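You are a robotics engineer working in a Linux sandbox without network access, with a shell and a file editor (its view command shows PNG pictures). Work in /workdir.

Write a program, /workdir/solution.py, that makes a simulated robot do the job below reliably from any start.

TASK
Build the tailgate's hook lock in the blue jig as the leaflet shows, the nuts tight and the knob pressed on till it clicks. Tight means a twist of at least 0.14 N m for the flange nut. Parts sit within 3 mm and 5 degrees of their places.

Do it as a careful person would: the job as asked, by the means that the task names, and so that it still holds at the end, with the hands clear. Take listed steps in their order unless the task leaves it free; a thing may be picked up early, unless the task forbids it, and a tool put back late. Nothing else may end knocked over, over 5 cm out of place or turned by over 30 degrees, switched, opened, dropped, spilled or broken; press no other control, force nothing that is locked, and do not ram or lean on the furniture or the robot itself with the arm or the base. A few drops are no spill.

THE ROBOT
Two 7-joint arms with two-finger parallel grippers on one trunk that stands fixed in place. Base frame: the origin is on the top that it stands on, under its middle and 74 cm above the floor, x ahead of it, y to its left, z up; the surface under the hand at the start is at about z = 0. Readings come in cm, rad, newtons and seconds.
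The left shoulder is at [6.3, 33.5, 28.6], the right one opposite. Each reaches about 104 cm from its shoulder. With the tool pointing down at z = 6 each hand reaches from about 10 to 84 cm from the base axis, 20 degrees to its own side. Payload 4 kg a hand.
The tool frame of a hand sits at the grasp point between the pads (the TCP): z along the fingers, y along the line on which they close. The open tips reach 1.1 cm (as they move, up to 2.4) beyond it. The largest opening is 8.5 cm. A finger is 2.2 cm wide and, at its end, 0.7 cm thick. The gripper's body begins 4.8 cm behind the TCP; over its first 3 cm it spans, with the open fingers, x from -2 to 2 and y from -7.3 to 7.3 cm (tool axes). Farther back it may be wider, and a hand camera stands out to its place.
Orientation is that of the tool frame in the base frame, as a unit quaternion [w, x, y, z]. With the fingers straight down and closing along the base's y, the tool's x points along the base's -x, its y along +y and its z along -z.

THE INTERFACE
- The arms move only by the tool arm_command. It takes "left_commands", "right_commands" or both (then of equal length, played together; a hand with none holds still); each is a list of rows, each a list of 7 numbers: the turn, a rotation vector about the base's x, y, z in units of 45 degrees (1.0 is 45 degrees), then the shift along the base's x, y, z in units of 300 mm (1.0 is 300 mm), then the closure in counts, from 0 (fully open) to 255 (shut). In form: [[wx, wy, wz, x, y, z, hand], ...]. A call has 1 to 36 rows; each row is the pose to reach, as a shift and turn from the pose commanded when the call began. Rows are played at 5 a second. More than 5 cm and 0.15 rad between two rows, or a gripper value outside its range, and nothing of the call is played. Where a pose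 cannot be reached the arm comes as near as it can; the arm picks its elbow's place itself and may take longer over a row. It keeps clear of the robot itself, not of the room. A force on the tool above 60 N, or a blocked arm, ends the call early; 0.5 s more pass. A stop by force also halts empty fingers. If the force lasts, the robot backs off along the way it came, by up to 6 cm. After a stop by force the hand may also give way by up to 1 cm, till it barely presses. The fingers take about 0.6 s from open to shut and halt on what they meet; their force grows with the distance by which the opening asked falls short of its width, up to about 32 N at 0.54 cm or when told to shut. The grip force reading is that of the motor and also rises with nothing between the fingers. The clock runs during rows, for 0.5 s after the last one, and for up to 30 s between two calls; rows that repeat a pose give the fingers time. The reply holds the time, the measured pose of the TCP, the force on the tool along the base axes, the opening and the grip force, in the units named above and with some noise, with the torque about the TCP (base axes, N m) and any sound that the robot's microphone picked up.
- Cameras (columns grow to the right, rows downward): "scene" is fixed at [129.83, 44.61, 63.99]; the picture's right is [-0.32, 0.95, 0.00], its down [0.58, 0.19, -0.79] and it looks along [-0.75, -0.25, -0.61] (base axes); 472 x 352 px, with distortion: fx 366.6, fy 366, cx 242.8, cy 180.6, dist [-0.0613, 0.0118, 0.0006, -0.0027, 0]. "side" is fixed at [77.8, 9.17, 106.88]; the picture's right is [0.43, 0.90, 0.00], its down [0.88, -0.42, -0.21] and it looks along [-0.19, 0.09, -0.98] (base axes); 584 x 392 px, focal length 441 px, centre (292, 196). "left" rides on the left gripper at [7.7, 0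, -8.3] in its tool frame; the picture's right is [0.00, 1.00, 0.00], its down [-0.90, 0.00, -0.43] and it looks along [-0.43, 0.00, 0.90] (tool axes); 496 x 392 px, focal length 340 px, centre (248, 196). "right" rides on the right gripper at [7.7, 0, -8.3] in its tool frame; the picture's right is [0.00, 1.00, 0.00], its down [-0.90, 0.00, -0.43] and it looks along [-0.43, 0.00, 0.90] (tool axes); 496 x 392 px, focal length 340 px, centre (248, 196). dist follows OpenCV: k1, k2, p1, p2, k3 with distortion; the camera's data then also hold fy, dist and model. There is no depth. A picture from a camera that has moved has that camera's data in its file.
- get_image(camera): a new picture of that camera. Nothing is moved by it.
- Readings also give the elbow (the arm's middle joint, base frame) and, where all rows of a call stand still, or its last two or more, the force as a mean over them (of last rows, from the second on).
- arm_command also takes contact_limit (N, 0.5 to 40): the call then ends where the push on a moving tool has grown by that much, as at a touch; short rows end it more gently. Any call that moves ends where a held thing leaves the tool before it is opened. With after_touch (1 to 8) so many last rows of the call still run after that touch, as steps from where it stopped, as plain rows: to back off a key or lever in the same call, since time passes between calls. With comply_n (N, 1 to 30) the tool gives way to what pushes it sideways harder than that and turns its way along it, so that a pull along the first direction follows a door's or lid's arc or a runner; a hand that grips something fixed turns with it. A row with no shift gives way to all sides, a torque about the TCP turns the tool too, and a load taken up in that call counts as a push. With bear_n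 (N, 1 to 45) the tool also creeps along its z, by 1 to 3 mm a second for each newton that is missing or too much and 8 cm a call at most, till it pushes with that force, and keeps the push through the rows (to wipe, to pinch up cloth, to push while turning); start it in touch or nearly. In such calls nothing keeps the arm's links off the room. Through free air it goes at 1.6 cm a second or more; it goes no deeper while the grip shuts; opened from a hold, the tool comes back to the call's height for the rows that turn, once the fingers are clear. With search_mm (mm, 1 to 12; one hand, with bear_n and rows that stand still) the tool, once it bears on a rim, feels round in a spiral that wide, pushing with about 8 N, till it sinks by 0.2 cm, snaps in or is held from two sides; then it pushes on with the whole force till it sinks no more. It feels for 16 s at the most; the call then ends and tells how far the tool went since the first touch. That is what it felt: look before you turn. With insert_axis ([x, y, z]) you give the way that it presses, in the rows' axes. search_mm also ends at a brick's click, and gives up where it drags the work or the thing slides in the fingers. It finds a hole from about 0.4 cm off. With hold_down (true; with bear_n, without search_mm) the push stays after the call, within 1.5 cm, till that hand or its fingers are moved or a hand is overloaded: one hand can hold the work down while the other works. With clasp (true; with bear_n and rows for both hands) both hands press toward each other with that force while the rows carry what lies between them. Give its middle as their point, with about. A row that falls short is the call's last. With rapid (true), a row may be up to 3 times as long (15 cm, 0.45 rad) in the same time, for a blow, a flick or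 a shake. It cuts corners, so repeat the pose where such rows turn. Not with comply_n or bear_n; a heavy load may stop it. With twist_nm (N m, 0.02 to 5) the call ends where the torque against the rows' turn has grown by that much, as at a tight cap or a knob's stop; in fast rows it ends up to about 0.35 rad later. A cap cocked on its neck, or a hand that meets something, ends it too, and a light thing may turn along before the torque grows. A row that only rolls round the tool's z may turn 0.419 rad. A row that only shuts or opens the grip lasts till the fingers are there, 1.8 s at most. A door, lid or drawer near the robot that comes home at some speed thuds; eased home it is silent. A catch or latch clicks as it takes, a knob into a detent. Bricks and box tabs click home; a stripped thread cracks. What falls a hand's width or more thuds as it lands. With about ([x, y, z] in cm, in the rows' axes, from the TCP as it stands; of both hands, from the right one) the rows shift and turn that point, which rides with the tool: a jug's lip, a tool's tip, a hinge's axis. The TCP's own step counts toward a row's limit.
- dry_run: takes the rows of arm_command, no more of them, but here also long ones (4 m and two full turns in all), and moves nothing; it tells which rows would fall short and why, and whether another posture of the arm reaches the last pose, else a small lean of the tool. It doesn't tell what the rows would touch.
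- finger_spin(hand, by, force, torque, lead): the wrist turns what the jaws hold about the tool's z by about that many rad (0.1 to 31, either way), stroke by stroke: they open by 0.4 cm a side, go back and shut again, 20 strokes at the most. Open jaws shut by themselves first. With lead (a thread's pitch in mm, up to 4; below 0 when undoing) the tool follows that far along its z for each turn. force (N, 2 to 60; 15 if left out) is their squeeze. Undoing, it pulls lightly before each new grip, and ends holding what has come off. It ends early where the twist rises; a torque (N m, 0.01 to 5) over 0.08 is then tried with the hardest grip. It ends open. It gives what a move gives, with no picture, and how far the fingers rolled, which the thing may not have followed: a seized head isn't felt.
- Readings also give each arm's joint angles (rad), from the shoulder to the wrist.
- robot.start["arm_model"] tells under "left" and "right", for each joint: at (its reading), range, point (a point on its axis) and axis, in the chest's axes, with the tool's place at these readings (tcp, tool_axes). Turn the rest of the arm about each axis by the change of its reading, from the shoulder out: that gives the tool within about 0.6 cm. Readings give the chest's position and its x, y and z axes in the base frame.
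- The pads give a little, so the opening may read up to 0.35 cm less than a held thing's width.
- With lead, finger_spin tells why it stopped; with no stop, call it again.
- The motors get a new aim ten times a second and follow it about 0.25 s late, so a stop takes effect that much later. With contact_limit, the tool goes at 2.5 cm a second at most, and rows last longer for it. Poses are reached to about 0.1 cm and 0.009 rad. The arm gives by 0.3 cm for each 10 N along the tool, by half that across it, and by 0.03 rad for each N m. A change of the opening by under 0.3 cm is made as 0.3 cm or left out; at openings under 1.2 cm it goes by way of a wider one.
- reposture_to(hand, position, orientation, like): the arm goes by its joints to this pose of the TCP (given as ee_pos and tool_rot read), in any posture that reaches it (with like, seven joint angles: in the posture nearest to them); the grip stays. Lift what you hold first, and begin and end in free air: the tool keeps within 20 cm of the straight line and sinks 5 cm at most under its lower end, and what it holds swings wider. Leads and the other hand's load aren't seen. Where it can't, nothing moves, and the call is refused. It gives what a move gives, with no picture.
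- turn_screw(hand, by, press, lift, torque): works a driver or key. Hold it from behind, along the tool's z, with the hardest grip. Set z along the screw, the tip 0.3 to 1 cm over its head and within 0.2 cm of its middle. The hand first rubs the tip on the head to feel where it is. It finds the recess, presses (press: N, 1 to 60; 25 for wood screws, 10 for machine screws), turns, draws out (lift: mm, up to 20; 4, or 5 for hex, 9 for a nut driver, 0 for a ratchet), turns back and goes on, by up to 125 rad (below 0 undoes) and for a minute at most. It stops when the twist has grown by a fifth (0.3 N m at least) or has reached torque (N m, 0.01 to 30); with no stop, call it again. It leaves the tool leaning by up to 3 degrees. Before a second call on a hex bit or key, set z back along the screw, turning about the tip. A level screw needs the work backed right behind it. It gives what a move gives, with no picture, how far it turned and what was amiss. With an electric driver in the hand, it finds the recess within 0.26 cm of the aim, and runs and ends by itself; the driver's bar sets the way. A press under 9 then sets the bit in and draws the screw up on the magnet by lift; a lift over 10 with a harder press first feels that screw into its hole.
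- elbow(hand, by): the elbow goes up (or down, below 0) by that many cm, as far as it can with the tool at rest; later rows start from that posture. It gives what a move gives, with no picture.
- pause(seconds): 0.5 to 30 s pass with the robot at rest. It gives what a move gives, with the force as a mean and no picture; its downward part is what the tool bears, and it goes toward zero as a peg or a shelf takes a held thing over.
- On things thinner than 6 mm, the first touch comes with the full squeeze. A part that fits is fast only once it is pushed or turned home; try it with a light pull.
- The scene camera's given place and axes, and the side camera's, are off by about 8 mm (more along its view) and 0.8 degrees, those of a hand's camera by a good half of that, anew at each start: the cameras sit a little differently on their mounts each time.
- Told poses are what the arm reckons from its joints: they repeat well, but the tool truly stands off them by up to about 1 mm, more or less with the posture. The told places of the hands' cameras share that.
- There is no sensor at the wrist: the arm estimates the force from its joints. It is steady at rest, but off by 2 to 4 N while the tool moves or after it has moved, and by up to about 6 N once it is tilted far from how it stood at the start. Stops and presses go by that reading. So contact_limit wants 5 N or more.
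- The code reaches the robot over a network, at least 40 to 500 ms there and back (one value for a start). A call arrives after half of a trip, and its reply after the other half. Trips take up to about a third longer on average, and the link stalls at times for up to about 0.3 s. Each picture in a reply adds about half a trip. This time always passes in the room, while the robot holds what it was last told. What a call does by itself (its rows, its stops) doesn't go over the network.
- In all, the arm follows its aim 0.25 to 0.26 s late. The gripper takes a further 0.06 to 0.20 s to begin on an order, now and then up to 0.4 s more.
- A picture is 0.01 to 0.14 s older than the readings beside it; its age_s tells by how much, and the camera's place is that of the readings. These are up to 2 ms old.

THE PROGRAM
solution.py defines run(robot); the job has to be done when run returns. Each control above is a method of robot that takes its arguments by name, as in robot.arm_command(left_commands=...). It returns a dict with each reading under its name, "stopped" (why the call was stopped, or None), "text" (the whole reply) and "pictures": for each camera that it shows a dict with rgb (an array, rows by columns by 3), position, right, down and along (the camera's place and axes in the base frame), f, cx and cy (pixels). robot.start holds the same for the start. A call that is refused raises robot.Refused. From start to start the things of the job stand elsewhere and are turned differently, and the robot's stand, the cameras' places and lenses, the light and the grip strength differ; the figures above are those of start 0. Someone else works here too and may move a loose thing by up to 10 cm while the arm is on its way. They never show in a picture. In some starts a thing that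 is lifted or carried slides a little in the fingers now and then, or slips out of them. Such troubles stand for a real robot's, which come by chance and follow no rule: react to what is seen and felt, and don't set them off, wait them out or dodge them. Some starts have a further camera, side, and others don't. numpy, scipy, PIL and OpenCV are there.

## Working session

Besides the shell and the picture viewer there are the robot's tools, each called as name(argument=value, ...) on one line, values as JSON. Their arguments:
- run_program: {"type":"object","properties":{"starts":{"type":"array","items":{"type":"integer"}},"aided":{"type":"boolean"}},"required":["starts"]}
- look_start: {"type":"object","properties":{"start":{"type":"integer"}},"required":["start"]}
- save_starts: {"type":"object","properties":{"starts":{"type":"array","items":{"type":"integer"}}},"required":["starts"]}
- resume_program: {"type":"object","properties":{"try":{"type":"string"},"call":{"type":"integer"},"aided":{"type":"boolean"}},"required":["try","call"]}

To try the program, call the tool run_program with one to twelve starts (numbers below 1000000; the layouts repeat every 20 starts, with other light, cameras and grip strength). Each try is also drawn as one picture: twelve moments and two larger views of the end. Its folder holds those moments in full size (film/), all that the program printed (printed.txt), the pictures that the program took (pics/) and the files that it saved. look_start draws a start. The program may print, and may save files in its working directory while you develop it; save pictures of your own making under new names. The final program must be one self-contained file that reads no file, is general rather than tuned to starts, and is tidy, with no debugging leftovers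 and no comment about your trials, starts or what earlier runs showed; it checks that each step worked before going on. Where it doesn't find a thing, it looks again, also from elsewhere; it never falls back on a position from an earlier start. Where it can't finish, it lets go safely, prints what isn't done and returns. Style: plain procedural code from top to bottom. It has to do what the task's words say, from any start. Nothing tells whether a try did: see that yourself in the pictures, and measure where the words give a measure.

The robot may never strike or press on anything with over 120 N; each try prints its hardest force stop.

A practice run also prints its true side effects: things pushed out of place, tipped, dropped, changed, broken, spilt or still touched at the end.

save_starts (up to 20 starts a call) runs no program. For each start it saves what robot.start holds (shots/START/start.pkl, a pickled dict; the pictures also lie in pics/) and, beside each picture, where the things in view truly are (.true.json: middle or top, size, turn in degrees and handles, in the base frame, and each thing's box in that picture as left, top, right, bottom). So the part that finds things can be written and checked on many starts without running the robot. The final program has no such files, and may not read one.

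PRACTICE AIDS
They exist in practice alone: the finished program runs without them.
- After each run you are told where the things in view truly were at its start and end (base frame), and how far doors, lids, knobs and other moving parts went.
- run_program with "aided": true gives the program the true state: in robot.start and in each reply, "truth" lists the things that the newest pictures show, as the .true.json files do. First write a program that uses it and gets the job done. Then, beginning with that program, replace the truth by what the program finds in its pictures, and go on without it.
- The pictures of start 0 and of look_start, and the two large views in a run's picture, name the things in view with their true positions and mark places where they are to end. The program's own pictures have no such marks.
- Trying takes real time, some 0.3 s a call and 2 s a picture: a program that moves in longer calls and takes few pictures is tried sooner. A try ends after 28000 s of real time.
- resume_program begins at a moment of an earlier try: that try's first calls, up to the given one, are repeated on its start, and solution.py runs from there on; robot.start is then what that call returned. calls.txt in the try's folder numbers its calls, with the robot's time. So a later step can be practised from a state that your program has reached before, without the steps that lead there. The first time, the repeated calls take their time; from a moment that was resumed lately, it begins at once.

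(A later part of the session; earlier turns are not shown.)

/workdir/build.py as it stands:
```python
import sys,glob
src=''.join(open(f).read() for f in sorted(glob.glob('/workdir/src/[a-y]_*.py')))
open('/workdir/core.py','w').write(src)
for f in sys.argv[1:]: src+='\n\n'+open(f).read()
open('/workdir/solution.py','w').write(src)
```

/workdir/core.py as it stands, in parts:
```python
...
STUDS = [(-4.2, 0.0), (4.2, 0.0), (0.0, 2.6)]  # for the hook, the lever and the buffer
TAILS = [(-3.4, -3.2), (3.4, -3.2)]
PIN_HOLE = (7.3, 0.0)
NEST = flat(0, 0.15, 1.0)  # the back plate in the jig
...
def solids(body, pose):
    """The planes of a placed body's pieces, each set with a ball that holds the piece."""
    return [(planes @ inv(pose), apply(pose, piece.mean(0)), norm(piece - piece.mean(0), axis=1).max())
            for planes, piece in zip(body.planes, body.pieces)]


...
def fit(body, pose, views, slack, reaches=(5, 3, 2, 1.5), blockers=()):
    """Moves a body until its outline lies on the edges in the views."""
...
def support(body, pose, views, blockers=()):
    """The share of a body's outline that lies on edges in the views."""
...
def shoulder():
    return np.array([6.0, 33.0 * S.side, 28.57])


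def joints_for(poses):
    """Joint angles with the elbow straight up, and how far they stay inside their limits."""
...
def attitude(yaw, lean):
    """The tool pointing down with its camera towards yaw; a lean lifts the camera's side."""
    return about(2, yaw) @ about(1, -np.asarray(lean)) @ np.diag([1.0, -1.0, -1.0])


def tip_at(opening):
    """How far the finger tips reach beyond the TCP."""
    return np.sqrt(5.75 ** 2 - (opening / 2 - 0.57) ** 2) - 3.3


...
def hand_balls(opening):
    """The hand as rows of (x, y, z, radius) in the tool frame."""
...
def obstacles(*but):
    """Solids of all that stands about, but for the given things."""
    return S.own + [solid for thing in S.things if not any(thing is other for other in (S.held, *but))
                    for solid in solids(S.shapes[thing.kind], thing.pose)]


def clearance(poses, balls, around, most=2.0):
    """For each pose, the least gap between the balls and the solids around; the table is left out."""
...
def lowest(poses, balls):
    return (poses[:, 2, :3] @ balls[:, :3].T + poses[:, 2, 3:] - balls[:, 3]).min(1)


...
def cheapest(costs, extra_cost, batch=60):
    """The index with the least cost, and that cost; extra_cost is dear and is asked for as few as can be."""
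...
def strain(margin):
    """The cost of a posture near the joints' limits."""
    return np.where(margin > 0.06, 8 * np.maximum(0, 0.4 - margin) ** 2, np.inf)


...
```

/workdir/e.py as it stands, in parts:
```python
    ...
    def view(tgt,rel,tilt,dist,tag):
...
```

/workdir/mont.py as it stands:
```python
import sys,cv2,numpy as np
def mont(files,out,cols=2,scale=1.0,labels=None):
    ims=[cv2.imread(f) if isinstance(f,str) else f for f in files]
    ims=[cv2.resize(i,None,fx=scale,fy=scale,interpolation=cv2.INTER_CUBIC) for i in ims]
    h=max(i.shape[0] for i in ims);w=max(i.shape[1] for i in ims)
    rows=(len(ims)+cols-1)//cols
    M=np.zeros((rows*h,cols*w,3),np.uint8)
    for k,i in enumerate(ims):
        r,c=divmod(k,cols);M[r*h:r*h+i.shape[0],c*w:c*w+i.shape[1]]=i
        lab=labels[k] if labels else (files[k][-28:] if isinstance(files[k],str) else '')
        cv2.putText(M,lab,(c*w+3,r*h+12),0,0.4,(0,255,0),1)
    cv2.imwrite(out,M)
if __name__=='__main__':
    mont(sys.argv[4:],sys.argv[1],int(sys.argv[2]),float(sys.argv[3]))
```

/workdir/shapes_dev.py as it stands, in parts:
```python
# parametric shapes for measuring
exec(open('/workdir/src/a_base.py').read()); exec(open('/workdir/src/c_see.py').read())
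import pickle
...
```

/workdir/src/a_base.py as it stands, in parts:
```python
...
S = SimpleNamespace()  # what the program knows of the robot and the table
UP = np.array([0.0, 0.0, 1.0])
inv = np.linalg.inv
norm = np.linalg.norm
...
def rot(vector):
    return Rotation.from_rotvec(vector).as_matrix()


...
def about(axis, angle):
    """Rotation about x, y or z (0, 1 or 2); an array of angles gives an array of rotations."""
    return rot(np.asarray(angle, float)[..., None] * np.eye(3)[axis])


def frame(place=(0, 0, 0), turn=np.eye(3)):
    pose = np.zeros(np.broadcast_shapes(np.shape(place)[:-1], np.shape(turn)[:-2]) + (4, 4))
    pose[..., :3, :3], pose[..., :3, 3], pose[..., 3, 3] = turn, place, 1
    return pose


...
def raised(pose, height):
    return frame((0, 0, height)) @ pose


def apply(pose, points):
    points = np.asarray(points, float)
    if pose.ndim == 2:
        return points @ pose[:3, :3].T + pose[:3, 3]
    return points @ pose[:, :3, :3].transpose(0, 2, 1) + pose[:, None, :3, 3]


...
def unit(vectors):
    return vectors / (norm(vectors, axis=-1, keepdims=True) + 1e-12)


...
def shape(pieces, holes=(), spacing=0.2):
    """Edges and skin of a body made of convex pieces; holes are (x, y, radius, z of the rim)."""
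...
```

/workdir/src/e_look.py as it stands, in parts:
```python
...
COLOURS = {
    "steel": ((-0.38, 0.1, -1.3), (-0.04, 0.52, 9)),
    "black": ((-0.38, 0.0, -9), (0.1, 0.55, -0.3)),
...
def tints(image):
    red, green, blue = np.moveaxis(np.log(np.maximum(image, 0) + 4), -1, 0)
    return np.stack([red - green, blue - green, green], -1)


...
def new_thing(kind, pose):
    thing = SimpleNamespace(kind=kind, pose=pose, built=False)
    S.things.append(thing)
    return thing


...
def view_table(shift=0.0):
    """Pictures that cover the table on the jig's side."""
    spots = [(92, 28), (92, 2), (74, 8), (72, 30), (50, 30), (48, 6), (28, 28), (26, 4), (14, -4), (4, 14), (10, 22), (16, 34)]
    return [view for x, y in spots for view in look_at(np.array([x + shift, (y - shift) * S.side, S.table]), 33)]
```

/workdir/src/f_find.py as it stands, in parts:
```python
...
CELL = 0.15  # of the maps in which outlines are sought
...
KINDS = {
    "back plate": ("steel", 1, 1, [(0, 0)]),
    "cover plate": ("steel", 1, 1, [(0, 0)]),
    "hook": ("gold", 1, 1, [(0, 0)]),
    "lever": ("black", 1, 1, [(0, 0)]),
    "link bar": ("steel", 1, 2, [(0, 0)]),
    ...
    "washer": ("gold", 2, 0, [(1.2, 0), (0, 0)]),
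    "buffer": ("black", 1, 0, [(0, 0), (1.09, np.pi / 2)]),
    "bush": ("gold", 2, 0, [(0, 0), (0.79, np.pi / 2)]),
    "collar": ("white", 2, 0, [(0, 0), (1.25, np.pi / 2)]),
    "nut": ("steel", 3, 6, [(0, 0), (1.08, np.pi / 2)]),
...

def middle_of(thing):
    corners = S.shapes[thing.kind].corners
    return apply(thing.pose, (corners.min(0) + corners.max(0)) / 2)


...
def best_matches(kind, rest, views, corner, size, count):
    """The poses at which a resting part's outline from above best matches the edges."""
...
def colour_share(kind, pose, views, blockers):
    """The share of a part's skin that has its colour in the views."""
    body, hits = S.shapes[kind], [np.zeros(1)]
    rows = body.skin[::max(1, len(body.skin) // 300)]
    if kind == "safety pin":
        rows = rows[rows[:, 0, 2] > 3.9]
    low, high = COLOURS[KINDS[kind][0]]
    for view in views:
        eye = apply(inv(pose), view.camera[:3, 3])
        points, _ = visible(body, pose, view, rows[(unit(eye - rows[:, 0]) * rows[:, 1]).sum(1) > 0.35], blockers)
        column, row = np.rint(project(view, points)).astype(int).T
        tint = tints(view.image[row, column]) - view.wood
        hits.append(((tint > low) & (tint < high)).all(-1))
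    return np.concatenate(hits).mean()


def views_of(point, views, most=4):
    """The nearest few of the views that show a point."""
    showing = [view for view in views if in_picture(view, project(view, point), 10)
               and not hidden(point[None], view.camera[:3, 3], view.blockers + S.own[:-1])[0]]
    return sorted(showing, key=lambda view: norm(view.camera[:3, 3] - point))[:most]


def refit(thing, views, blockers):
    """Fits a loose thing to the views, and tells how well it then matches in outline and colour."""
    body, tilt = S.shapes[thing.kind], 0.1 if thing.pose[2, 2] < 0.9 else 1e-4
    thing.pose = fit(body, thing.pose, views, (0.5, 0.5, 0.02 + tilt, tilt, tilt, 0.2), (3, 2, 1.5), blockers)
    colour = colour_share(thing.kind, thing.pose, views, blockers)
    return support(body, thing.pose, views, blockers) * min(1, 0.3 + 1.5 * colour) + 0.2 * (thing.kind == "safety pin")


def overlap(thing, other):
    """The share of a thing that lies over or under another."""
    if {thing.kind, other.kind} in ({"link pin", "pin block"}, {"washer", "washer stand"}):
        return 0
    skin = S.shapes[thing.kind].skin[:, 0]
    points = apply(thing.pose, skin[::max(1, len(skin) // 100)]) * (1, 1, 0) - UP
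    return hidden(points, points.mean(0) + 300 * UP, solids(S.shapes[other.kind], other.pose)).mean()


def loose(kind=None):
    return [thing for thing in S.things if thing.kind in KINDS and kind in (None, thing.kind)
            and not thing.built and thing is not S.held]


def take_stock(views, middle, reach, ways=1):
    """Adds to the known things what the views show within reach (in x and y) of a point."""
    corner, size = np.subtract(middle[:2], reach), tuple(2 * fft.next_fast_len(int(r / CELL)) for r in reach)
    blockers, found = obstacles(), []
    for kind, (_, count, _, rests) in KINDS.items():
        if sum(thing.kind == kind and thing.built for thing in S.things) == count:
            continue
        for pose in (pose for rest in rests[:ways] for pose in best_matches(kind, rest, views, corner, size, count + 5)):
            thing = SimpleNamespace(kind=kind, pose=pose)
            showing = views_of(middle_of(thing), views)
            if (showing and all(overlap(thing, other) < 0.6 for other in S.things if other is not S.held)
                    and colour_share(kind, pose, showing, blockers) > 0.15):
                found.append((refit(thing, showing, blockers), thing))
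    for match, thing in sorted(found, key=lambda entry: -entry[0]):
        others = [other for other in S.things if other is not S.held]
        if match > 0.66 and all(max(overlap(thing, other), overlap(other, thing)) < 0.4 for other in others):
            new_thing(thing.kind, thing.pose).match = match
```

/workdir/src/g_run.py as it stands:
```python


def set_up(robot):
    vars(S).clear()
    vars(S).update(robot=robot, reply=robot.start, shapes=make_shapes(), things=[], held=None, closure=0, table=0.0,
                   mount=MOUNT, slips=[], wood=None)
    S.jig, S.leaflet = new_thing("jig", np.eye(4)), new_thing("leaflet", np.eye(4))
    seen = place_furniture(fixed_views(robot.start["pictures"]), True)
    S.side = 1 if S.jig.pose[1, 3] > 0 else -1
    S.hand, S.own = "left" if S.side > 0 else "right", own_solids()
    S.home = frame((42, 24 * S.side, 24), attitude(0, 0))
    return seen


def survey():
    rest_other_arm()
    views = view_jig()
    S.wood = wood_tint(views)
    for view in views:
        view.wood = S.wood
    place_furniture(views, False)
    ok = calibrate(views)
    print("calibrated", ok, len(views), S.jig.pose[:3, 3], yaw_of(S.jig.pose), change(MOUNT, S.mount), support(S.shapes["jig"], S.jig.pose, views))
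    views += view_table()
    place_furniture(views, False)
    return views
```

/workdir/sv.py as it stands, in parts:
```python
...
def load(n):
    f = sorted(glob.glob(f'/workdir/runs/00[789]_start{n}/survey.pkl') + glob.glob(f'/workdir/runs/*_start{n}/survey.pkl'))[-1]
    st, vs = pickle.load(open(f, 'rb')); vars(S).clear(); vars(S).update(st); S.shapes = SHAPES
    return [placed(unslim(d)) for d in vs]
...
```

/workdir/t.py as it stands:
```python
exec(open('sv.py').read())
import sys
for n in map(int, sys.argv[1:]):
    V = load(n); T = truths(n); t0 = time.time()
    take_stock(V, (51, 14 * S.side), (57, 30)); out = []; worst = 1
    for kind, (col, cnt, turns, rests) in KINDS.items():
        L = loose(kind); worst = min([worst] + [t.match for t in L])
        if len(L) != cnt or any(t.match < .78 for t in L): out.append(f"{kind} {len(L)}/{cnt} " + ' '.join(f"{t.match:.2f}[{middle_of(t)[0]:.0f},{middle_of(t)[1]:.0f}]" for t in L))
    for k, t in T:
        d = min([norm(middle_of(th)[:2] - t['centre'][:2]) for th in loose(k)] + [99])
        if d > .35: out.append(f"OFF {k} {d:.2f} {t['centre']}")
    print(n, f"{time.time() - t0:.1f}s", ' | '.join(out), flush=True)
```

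```bash
cd /workdir && python - <<'EOF'
s = open('src/e_look.py').read()
s = s.replace('''    "steel": ((-0.38, 0.1, -1.3), (-0.04, 0.52, 9)),''', '''    "steel": ((-0.32, 0.1, -1.1), (-0.04, 0.47, 9)),
    "grey": ((-0.32, 0.1, -9), (0.06, 0.5, 0.05)),''')
s = s.replace('''[(92, 28), (92, 2), (74, 8), (72, 30), (50, 30), (48, 6), (28, 28), (26, 4), (14, -4), (4, 14), (10, 22), (16, 34)]''',
 '''[(96, 30), (88, 18), (96, 6), (82, -2), (70, 10), (76, 30), (54, 30), (48, 6), (30, 28), (26, 4), (14, -4), (4, 14),
             (10, 22), (16, 34)]''')
open('src/e_look.py', 'w').write(s)
s = open('src/f_find.py').read()
s = s.replace('"lever": ("black"', '"lever": ("grey"').replace('"buffer": ("black"', '"buffer": ("grey"')
s = s.replace('''        tint = tints(view.image[row, column]) - view.wood
        hits.append(((tint > low) & (tint < high)).all(-1))''', '''        tint = tints(view.image[row, column]) - view.wood
        hits.append(np.where(view.image[row, column].max(1) > 235, 0.5, ((tint > low) & (tint < high)).all(-1)))''')
s = s.replace("> 0.35], blockers)", "> 0.25], blockers)")
a = s.index('def refit'); b = s.index('def overlap')
s = s[:a] + '''def likeness(kind, pose, views, blockers):
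    """How well a part at a pose matches the views in outline and colour."""
    colour = colour_share(kind, pose, views, blockers)
    return support(S.shapes[kind], pose, views, blockers) * min(1, 0.3 + 1.5 * colour) + 0.1 * (kind == "safety pin")


def refit(thing, views, blockers):
    """Fits a loose thing to the views, and tells how well it then matches. One that lies may also lean."""
    body, starts, slack = S.shapes[thing.kind], [thing.pose], (0.5, 0.5, 0.02, 1e-4, 1e-4, 0.2)
    if thing.pose[2, 2] < 0.9:
        slack, middle = (0.5, 0.5, 0.3, 0.1, 0.1, 0.2), frame(middle_of(thing))
        level = unit(np.cross(UP, thing.pose[:3, 2]))
        starts += [frame(along * thing.pose[:3, 2] + 0.5 * UP, np.eye(3)) @ middle @ frame(turn=rot(tilt * level)) @ inv(middle) @ thing.pose
                   for tilt in (-0.2, 0.2) for along in (-0.5, 0, 0.5)]
    fits = [fit(body, start, views, slack, (4, 3, 2, 1.5), blockers) for start in starts]
    matches = [likeness(thing.kind, pose, views, blockers) for pose in fits]
    thing.pose = fits[np.argmax(matches)]
    return max(matches)


''' + s[b:]
a = s.index('def take_stock')
s = s[:a] + '''def stands_free(thing, most):
    """Whether a thing's place is not another's, and it has a holder under it if it stands raised."""
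    others = [other for other in S.things if other is not S.held]
    shares = [(other.kind == HOLDERS.get(thing.kind), overlap(thing, other)) for other in others]
    needs_holder = thing.kind in HOLDERS and thing.pose[2, 3] > S.table + 1
    return (all(holder or share < most for holder, share in shares)
            and (not needs_holder or any(holder and share > 0.3 for holder, share in shares))
            and all(overlap(other, thing) < most or HOLDERS.get(other.kind) == thing.kind for other in others))


def take_stock(views, middle, reach, ways=1):
    """Adds to the known things what the views show within reach (in x and y) of a point, the large ones first."""
    corner, size = np.subtract(middle[:2], reach), tuple(2 * fft.next_fast_len(int(r / CELL)) for r in reach)
    for kinds in (list(KINDS)[:7], list(KINDS)[7:]):
        blockers, found = obstacles(), []
        for kind in kinds:
            _, count, _, rests = KINDS[kind]
            if sum(thing.kind == kind and thing.built for thing in S.things) == count:
                continue
            for pose in [pose for rest in rests[:ways] for pose in best_matches(kind, rest, views, corner, size, count + 5)]:
                thing = SimpleNamespace(kind=kind, pose=pose)
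                showing = views_of(middle_of(thing), views)
                if showing and colour_share(kind, pose, showing, blockers) > 0.15 and stands_free(thing, 0.75):
                    found.append((refit(thing, showing, blockers), thing))
        for match, thing in sorted(found, key=lambda entry: -entry[0]):
            if match > 0.68 and stands_free(thing, 0.6):
                new_thing(thing.kind, thing.pose).match = match
'''
s = s.replace('''    if {thing.kind, other.kind} in ({"link pin", "pin block"}, {"washer", "washer stand"}):
        return 0
''', '')
s = s.replace('''

def middle_of''', '''HOLDERS = {"link pin": "pin block", "washer": "washer stand"}


def middle_of''', 1)
open('src/f_find.py', 'w').write(s)
EOF
python build.py; sed -i 's/t.match < .78/t.match < .8/' t.py; export OMP_NUM_THREADS=1; (python t.py 0 1 2 3 4 5 6 7 8 > o1.txt 2>&1 &) ; python t.py 9 10 11 12 13 14 15 16 17 18 > o2.txt 2>&1; sleep 3; cat o1.txt o2.txt
```

```text
0 7.0s 
1 7.6s link pin 2/2 0.91[72,-33] 0.79[78,-33]
2 8.1s washer stand 1/1 0.80[48,31]
3 6.8s link pin 2/2 0.84[72,-33] 0.80[78,-33]
4 8.8s 
5 8.1s 
6 7.6s link pin 2/2 0.81[28,33] 0.77[22,33]
7 7.2s collar 2/2 0.94[28,29] 0.80[47,25]
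8 7.3s 
9 6.4s washer stand 1/1 0.77[48,32] | link pin 2/2 0.81[27,33] 0.78[22,33]
10 6.5s 
11 7.2s 
12 7.7s pin block 1/1 0.80[78,-33] | bush 2/2 0.95[53,-26] 0.72[77,-28] | collar 2/2 0.93[80,-23] 0.71[99,-8]
13 7.9s 
14 7.6s 
15 7.6s 
16 6.7s 
17 6.3s collar 2/2 0.93[74,-20] 0.77[55,-5] | link pin 2/2 0.84[78,-33] 0.77[73,-33]
18 6.9s link pin 2/2 0.88[28,33] 0.79[22,33]
```

```bash
cd /workdir && sed -i 's/"collar": ("white"/"collar": ("steel"/' src/f_find.py && git init -q 2>/dev/null; mv src/g_run.py src/r_run.py; cat > src/g_grasp.py <<'EOF'


# ---------------------------------------------------------------- Choosing a grasp

ROUND, FLATS = np.arange(24) * np.pi / 12, np.array([0, np.pi])

# Where a part can be gripped: x and y of the spot, the foot and top of its wall, the wall's half length, the width,
# the ways in which the hand may face, and a cost for how badly the part hangs from there.
SITES = {
    "back plate": [(0, 2.6, 1.6, 5.1, 0, 0.98, ROUND, 0), (2.6, 4.38, 0.3, 2.8, 1.2, 0.24, FLATS, 2)],
    "cover plate": [(1.1, -4.66, 0.3, 2.35, 1.3, 0.24, FLATS, 0)],
    "hook": [(-4.15, 1.46, 0, 1, 1.1, 1.96, FLATS - 0.16, 0), (0.3, -1.2, 0, 1, 0, 6.12, FLATS + 0.245, 4)],
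    "lever": [(3.2, 0, 0, 1, 1.2, 2, FLATS, 0), (8, 0, 1, 2.4, 0, 1, ROUND, 5), (-0.3, -1.2, 0, 1, 0, 6.12, FLATS - 0.245, 4)],
    "link bar": [(0, 0, 0, 0.8, 1.2, 2.02, FLATS, 0)],
    "buffer": [(0, 0, 0.6, 3.3, 0, 2.18, ROUND, 0)],
    "bush": [(0, 0, 0.6, 3.3, 0, 1.58, ROUND, 0)],
    "washer": [(0, 0, 0, 0.4, 0, 2.96, ROUND, 0)],
    "collar": [(0, 0, 0, 1.8, 0, 2.5, ROUND, 0)],
    "link pin": [(0, 0, 1.7, 2.6, 0, 1.58, ROUND, 0)],
    "nut": [(0, 0, 0.25, 1.4, 0.4, 1.7, np.arange(6) * np.pi / 3, 0)],
    "safety pin": [(0, 0, 4.8, 5.6, 0, 2.2, ROUND, 0)],
    "knob": [(0, 0, 1.9, 2.8, 0, 3.0, ROUND, 0)],
}


def ajar(width):
    """The opening with which the fingers pass a part."""
    return max(width + 0.8, 1.3)


def grasps_at(site):
    """Tool poses in the part's frame, by facing and by stance, and for each stance how poorly it holds."""
    x, y, low, high, half, width, facings, penalty = site
    lean, rise, aside = (values.ravel() for values in np.meshgrid(
        np.radians(np.arange(-80, 81, 8)), np.arange(low - 0.45, high, 0.15), np.arange(-3, 4) * 0.25))
    turn, tip = attitude(0 * lean, lean), tip_at(width)
    stances = frame(np.c_[aside, 0 * aside, rise] - tip * turn[..., 2], turn)
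    along, height = (values.ravel() for values in np.meshgrid(np.linspace(-half, half, 7), np.linspace(low, high, 25)))
    wall = apply(inv(stances), np.c_[along, 0 * along, height])
    touching = (abs(wall[..., 0]) < 0.95) & (wall[..., 2] < tip - 0.05) & (wall[..., 2] > tip - 3.4)
    count = np.maximum(touching.sum(1), 1)
    share = np.minimum(1, touching.mean(1) * (high - low) / min(high - low, 1.8) * max(1, half / 0.9))
    off_middle = abs((touching * wall[..., 0]).sum(1) / count) + abs((touching * along).sum(1) / count)
    costs, good = penalty + 3 * (1 - share) + 0.8 * off_middle + 0.1 * abs(aside), share > 0.35
    return frame((x, y, 0), about(2, facings))[:, None] @ stances[good], costs[good]


def reach_cost(poses):
    """The cost of working at tool poses, from the joints' limits and the tool's slant."""
    margin = np.minimum(joints_for(poses)[1], joints_for(raised(poses, 5))[1])
    camera_up = np.clip(poses[..., 2, 0], -1, 0)
    return strain(margin) + 1.5 * (1 + poses[..., 2, 2]) ** 0.5 + 2 * camera_up ** 2


def crowding(poses, width, around):
    """The cost of bringing the fingers down to tool poses among the solids around."""
    costs, balls = np.zeros(len(poses)), hand_balls(ajar(width))
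    for lift, wanted in ((0, 0.25), (0.7, 0.7), (2, 1), (4.5, 1)):
        left = np.isfinite(costs)
        lifted = raised(poses[left], lift)
        if left.any():
            gap = np.minimum(clearance(lifted, balls, around, 1.0), lowest(lifted, balls) - S.table)
            costs[left] += np.where(gap > 0.1, 2.5 * np.maximum(0, wanted - gap), np.inf)
    return costs


def plan_grasp(thing, goal=None):
    """The best way to hold a thing where it lies and, if given, at its goal; None if there is none."""
    plans, around, body = [], obstacles(thing), S.shapes[thing.kind]
    turns_freely = KINDS[thing.kind][2] != 1
    for site in SITES[thing.kind]:
        holds, poor = grasps_at(site)
        width, pads = site[5], hand_balls(site[5])[:50]
        itself = clearance(holds[0], hand_balls(ajar(width)), solids(body, np.eye(4)), 0.5) if site[4] == 0 and turns_freely else 1

        def costs_at(pose):
            poses = pose @ holds
            low = lowest(poses.reshape(-1, 4, 4), pads).reshape(poses.shape[:2]) - S.table
            return poses, np.where((low > 0.12) & (itself > 0.15), reach_cost(poses), np.inf)

        picks, costs = costs_at(thing.pose)
        costs, later, settled = costs + poor, np.zeros(picks.shape[:2]), {}
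        if goal is not None:
            places, later = costs_at(goal)
            if thing.kind == "nut":
                later[places[..., 2, 2] > -0.999] = np.inf

        def placing(facing, stance):
            facings = tuple(range(len(holds))) if turns_freely else (facing,)
            if (facings, stance) not in settled:
                total = later[facings, stance] + crowding(places[facings, stance], width, around)
                settled[facings, stance] = total.min(), facings[np.argmin(total)]
            return settled[facings, stance]

        hoped = np.broadcast_to(later.min(0), later.shape) if turns_freely else later

        def dear_costs(group):
            facing, stance = np.unravel_index(group, costs.shape)
            extra = crowding(picks[facing, stance], width, around)
            if not turns_freely:
                for lift in (0, 1.5, 3):
                    own = clearance(raised(holds[facing, stance], lift), hand_balls(ajar(width)), solids(body, np.eye(4)), 0.5)
                    extra[own < 0.15] = np.inf
            for k in np.flatnonzero(np.isfinite(extra) & (goal is not None)):
                extra[k] += placing(facing[k], stance[k])[0] - hoped[facing[k], stance[k]]
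            return extra

        best, cost = cheapest((costs + hoped).ravel(), dear_costs, 80)
        if best is not None:
            facing, stance = np.unravel_index(best, costs.shape)
            there = None if goal is None else places[placing(facing, stance)[1], stance] @ inv(holds[facing, stance])
            plans.append(SimpleNamespace(hold=holds[facing, stance], width=width, cost=cost, goal=there, site=site))
    return min(plans, key=lambda plan: plan.cost, default=None)
EOF
cat > src/i_build.py <<'EOF'


# ---------------------------------------------------------------- The leaflet's steps

# Each part with its place in the frame of the back plate.
STEPS = [
    ("back plate", (0, 0, 0)),
    ("buffer", (*STUDS[2], 0.25)),
    ("bush", (*STUDS[0], 0.25)), ("bush", (*STUDS[1], 0.25)),
    ("washer", (*STUDS[0], 0.25)), ("washer", (*STUDS[1], 0.25)),
    ("lever", (*STUDS[1], 0.65)), ("hook", (*STUDS[0], 0.65)),
    ("link bar", (0, TAILS[0][1], 1.65)),
    ("link pin", (*TAILS[0], 0.75)), ("link pin", (*TAILS[1], 0.75)),
    ("collar", (*STUDS[0], 1.65)), ("collar", (*STUDS[1], 1.65)),
    ("cover plate", (0, 0, 3.55)),
    ("nut", (*STUDS[0], 3.8)), ("nut", (*STUDS[1], 3.8)), ("nut", (*STUDS[2], 3.8)),
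    ("safety pin", (*PIN_HOLE, 0)),
    ("knob", (STUDS[1][0] + 8, 0, 1.65)),
]
EOF
python build.py; cat > t.py <<'EOF'
exec(open('sv.py').read())
import sys, os
def world(n):
    f = f'v/world{n}.pkl'
    V = load(n)
    if not os.path.exists(f):
        take_stock(V, (51, 14 * S.side), (57, 30)); pickle.dump([(t.kind, t.pose) for t in loose()], open(f, 'wb'))
    else:
        for k, p in pickle.load(open(f, 'rb')): new_thing(k, p)
    return V
if __name__ == '__main__':
  for n in map(int, sys.argv[1:]):
    world(n); t0 = time.time(); out = []
    for kind, place in STEPS:
        goal = S.jig.pose @ NEST @ frame(place)
        th = loose(kind)[0]; t1 = time.time()
        p = plan_grasp(th, raised(goal, .3 if kind == 'washer' else 0)); tag = ''
        if p is None: p = plan_grasp(th); tag = 'STAGE '
        m = middle_of(th)
        if p is None: out.append(f"NONE {kind}[{m[0]:.0f},{m[1]:.0f}]")
        elif p.cost > 4 or tag: out.append(f"{tag}{kind}[{m[0]:.0f},{m[1]:.0f}] c{p.cost:.1f} l{np.degrees(np.arcsin((th.pose @ p.hold)[2, 0])):.0f} w{p.width}")
        if time.time() - t1 > 5: out.append(f"slow {kind} {time.time() - t1:.0f}")
        th.pose = goal; th.built = True
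    print(n, f"{time.time() - t0:.0f}s", ' | '.join(out), flush=True)
EOF
export OMP_NUM_THREADS=1; (python t.py 0 1 2 3 4 5 6 7 8 > o1.txt 2>&1 &) ; timeout 560 python t.py 9 10 11 12 13 14 15 16 17 18 > o2.txt 2>&1; sleep 3; cat o1.txt o2.txt
```

```text
Traceback (most recent call last):
  File "/workdir/t.py", line 17, in <module>
    p = plan_grasp(th, raised(goal, .3 if kind == 'washer' else 0)); tag = ''
  File "<string>", line 1070, in plan_grasp
  File "<string>", line 1068, in costs_at
  File "<string>", line 1039, in reach_cost
  File "<string>", line 363, in joints_for
  File "<string>", line 32, in about
  File "<string>", line 23, in rot
  File "scipy/spatial/transform/_rotation.pyx", line 1280, in scipy.spatial.transform._rotation.Rotation.from_rotvec
ValueError: Expected `rot_vec` to have shape (3,) or (N, 3), got (24, 2551, 3)
Traceback (most recent call last):
  File "/workdir/t.py", line 17, in <module>
    p = plan_grasp(th, raised(goal, .3 if kind == 'washer' else 0)); tag = ''
  File "<string>", line 1070, in plan_grasp
  File "<string>", line 1068, in costs_at
  File "<string>", line 1039, in reach_cost
  File "<string>", line 363, in joints_for
  File "<string>", line 32, in about
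  File "<string>", line 23, in rot
  File "scipy/spatial/transform/_rotation.pyx", line 1280, in scipy.spatial.transform._rotation.Rotation.from_rotvec
ValueError: Expected `rot_vec` to have shape (3,) or (N, 3), got (24, 2551, 3)
```

```bash
cd /workdir && python - <<'EOF'
s = open('src/a_base.py').read()
s = s.replace('''    return rot(np.asarray(angle, float)[..., None] * np.eye(3)[axis])''', '''    cross, angle = np.cross(np.eye(3), np.eye(3)[axis]), np.asarray(angle, float)[..., None, None]
    return np.eye(3) + np.sin(angle) * cross + (1 - np.cos(angle)) * (cross @ cross)''')
open('src/a_base.py', 'w').write(s)
s = open('src/g_grasp.py').read()
s = s.replace("np.arange(low - 0.45, high, 0.15), np.arange(-3, 4) * 0.25))", "np.arange(max(low - 0.45, high - 2.3), high + 0.3, 0.15), np.arange(-4, 5) * 0.2))")
s = s.replace('''    costs, good = penalty + 3 * (1 - share) + 0.8 * off_middle + 0.1 * abs(aside), share > 0.35
''', '''    costs = penalty + 3 * (1 - share) + 0.8 * off_middle + 0.1 * abs(aside)
    good = (share > 0.35) & (costs <= np.repeat(costs.reshape(-1, 9).min(1), 9))
''')
open('src/g_grasp.py', 'w').write(s)
EOF
python build.py; python -c "
exec(open('core.py').read())
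print(np.allclose(about(1,.3),rot([0,.3,0])),np.allclose(about(2,np.array([.3]))[0],rot([0,0,.3])),np.allclose(about(0,.3),rot([.3,0,0])))"
export OMP_NUM_THREADS=1; (timeout 560 python t.py 0 1 2 3 4 5 6 7 8 > o1.txt 2>&1 &) ; timeout 560 python t.py 9 10 11 12 13 14 15 16 17 18 > o2.txt 2>&1; sleep 3; cat o1.txt o2.txt
```

```text
True True True
0 3s hook[89,17] c7.9 l32 w6.12
1 4s lever[18,-26] c7.8 l-24 w1 | STAGE nut[92,-16] c2.0 l40 w1.7 | NONE safety pin[93,-26]
<string>:1043: RuntimeWarning: invalid value encountered in sqrt
2 3s lever[92,33] c7.9 l40 w1 | hook[83,19] c4.8 l16 w1.96 | collar[5,7] c6.2 l64 w2.5 | STAGE nut[47,4] c0.2 l0 w1.7 | STAGE nut[34,1] c0.2 l0 w1.7 | STAGE nut[34,26] c0.2 l0 w1.7 | NONE safety pin[27,18]
3 3s NONE cover plate[81,-10] | NONE safety pin[87,-29]
4 4s lever[84,32] c6.4 l16 w1 | hook[83,19] c5.1 l-16 w1.96 | collar[15,35] c4.4 l-32 w2.5 | STAGE nut[9,12] c1.4 l-16 w1.7 | STAGE nut[11,24] c2.4 l-32 w1.7 | STAGE nut[11,19] c2.0 l-24 w1.7
5 4s lever[90,30] c7.5 l32 w1 | hook[77,23] c5.2 l16 w1.96 | STAGE nut[20,21] c1.4 l-16 w1.7 | STAGE nut[19,27] c1.9 l-24 w1.7 | STAGE nut[53,4] c0.2 l0 w1.7
6 5s hook[81,28] c4.6 l8 w1.96
7 4s STAGE nut[6,13] c2.5 l-32 w1.7 | STAGE nut[8,25] c2.8 l-40 w1.7
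8 6s lever[93,25] c7.1 l24 w1 | hook[78,19] c4.3 l8 w1.96 | STAGE nut[7,13] c2.1 l-24 w1.7 | STAGE nut[27,23] c0.7 l-8 w1.7
9 4s lever[94,32] c7.6 l32 w1 | STAGE nut[0,23] c2.6 l-32 w1.7
10 3s lever[90,26] c7.1 l24 w1 | STAGE nut[25,21] c0.7 l-8 w1.7
11 3s lever[86,28] c7.0 l16 w1 | NONE safety pin[5,20]
<string>:1043: RuntimeWarning: invalid value encountered in sqrt
12 4s hook[23,-28] c5.5 l-16 w1.96 | STAGE nut[71,-28] c1.1 l8 w1.7 | STAGE nut[71,-10] c0.2 l0 w1.7 | STAGE nut[75,-18] c0.6 l0 w1.7
13 6s NONE hook[14,-22] | NONE nut[88,-37] | STAGE nut[76,-38] c0.3 l0 w1.7 | STAGE nut[69,-23] c0.2 l0 w1.7
14 4s collar[11,26] c4.5 l-32 w2.5 | STAGE nut[24,26] c1.1 l-16 w1.7
15 4s lever[91,24] c7.5 l32 w1 | collar[9,1] c5.5 l40 w2.5 | STAGE nut[19,19] c1.4 l-16 w1.7 | NONE safety pin[31,28]
16 4s lever[6,-21] c8.2 l-24 w1 | hook[27,-28] c4.2 l8 w1.96 | STAGE nut[100,-17] c2.5 l56 w1.7 | NONE safety pin[88,-18]
17 4s lever[20,-35] c7.6 l-16 w6.12 | hook[24,-24] c5.1 l-16 w1.96 | NONE cover plate[80,5] | STAGE nut[92,-35] c1.8 l32 w1.7
18 4s STAGE nut[6,26] c8.7 l-48 w1.7
```

```bash
cd /workdir && python - <<'EOF'
s = open('src/g_grasp.py').read()
s = s.replace("1.5 * (1 + poses[..., 2, 2]) ** 0.5", "1.5 * abs(1 + poses[..., 2, 2]) ** 0.5")
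open('src/g_grasp.py', 'w').write(s)
EOF
python build.py; cat > t2.py <<'EOF'
exec(open('t.py').read().split("if __name__")[0])
def topview(n, p, w=16):
    res = .08; im = np.zeros((400, 400, 3), np.uint8) + 60
    f = lambda P: np.int32(np.c_[200 + (P[:, 0] - p[0]) / res, 200 - (P[:, 1] - p[1]) / res])
    for t in S.things:
        for pc in S.shapes[t.kind].pieces:
            P = apply(t.pose, pc); g = int(90 + 30 * min(5, P[:, 2].max())); cv2.fillConvexPoly(im, cv2.convexHull(f(P)), (g, g, g))
    for c, r in ((shoulder(), 5), (np.zeros(3), 5.5)): cv2.circle(im, tuple(map(int, f(c[None])[0])), int(r / res), (0, 0, 255), 2)
    d = unit((shoulder() - p)[:2]); cv2.line(im, (200, 200), (int(200 + 150 * d[0]), int(200 - 150 * d[1])), (0, 255, 255), 1)
    return im
ims = []; labs = []
for n, kind, i in ((1, 'safety pin', 0), (3, 'safety pin', 0), (11, 'safety pin', 0), (15, 'safety pin', 0), (16, 'safety pin', 0), (3, 'cover plate', 0), (17, 'cover plate', 0), (13, 'hook', 0), (13, 'nut', (88, -37)), (18, 'nut', (6, 26)), (2, 'collar', (5, 7)), (16, 'lever', 0)):
    world(n); th = loose(kind)[0] if i == 0 else min(loose(kind), key=lambda t: norm(t.pose[:2, 3] - i))
    p = middle_of(th); ims.append(topview(n, p)); labs.append(f"{n} {kind} d={norm((shoulder() - p)[:2]):.0f}")
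mont(ims, 'v/a.png', 4, 1, labs)
EOF
python t2.py
```

```text
(no output)
```

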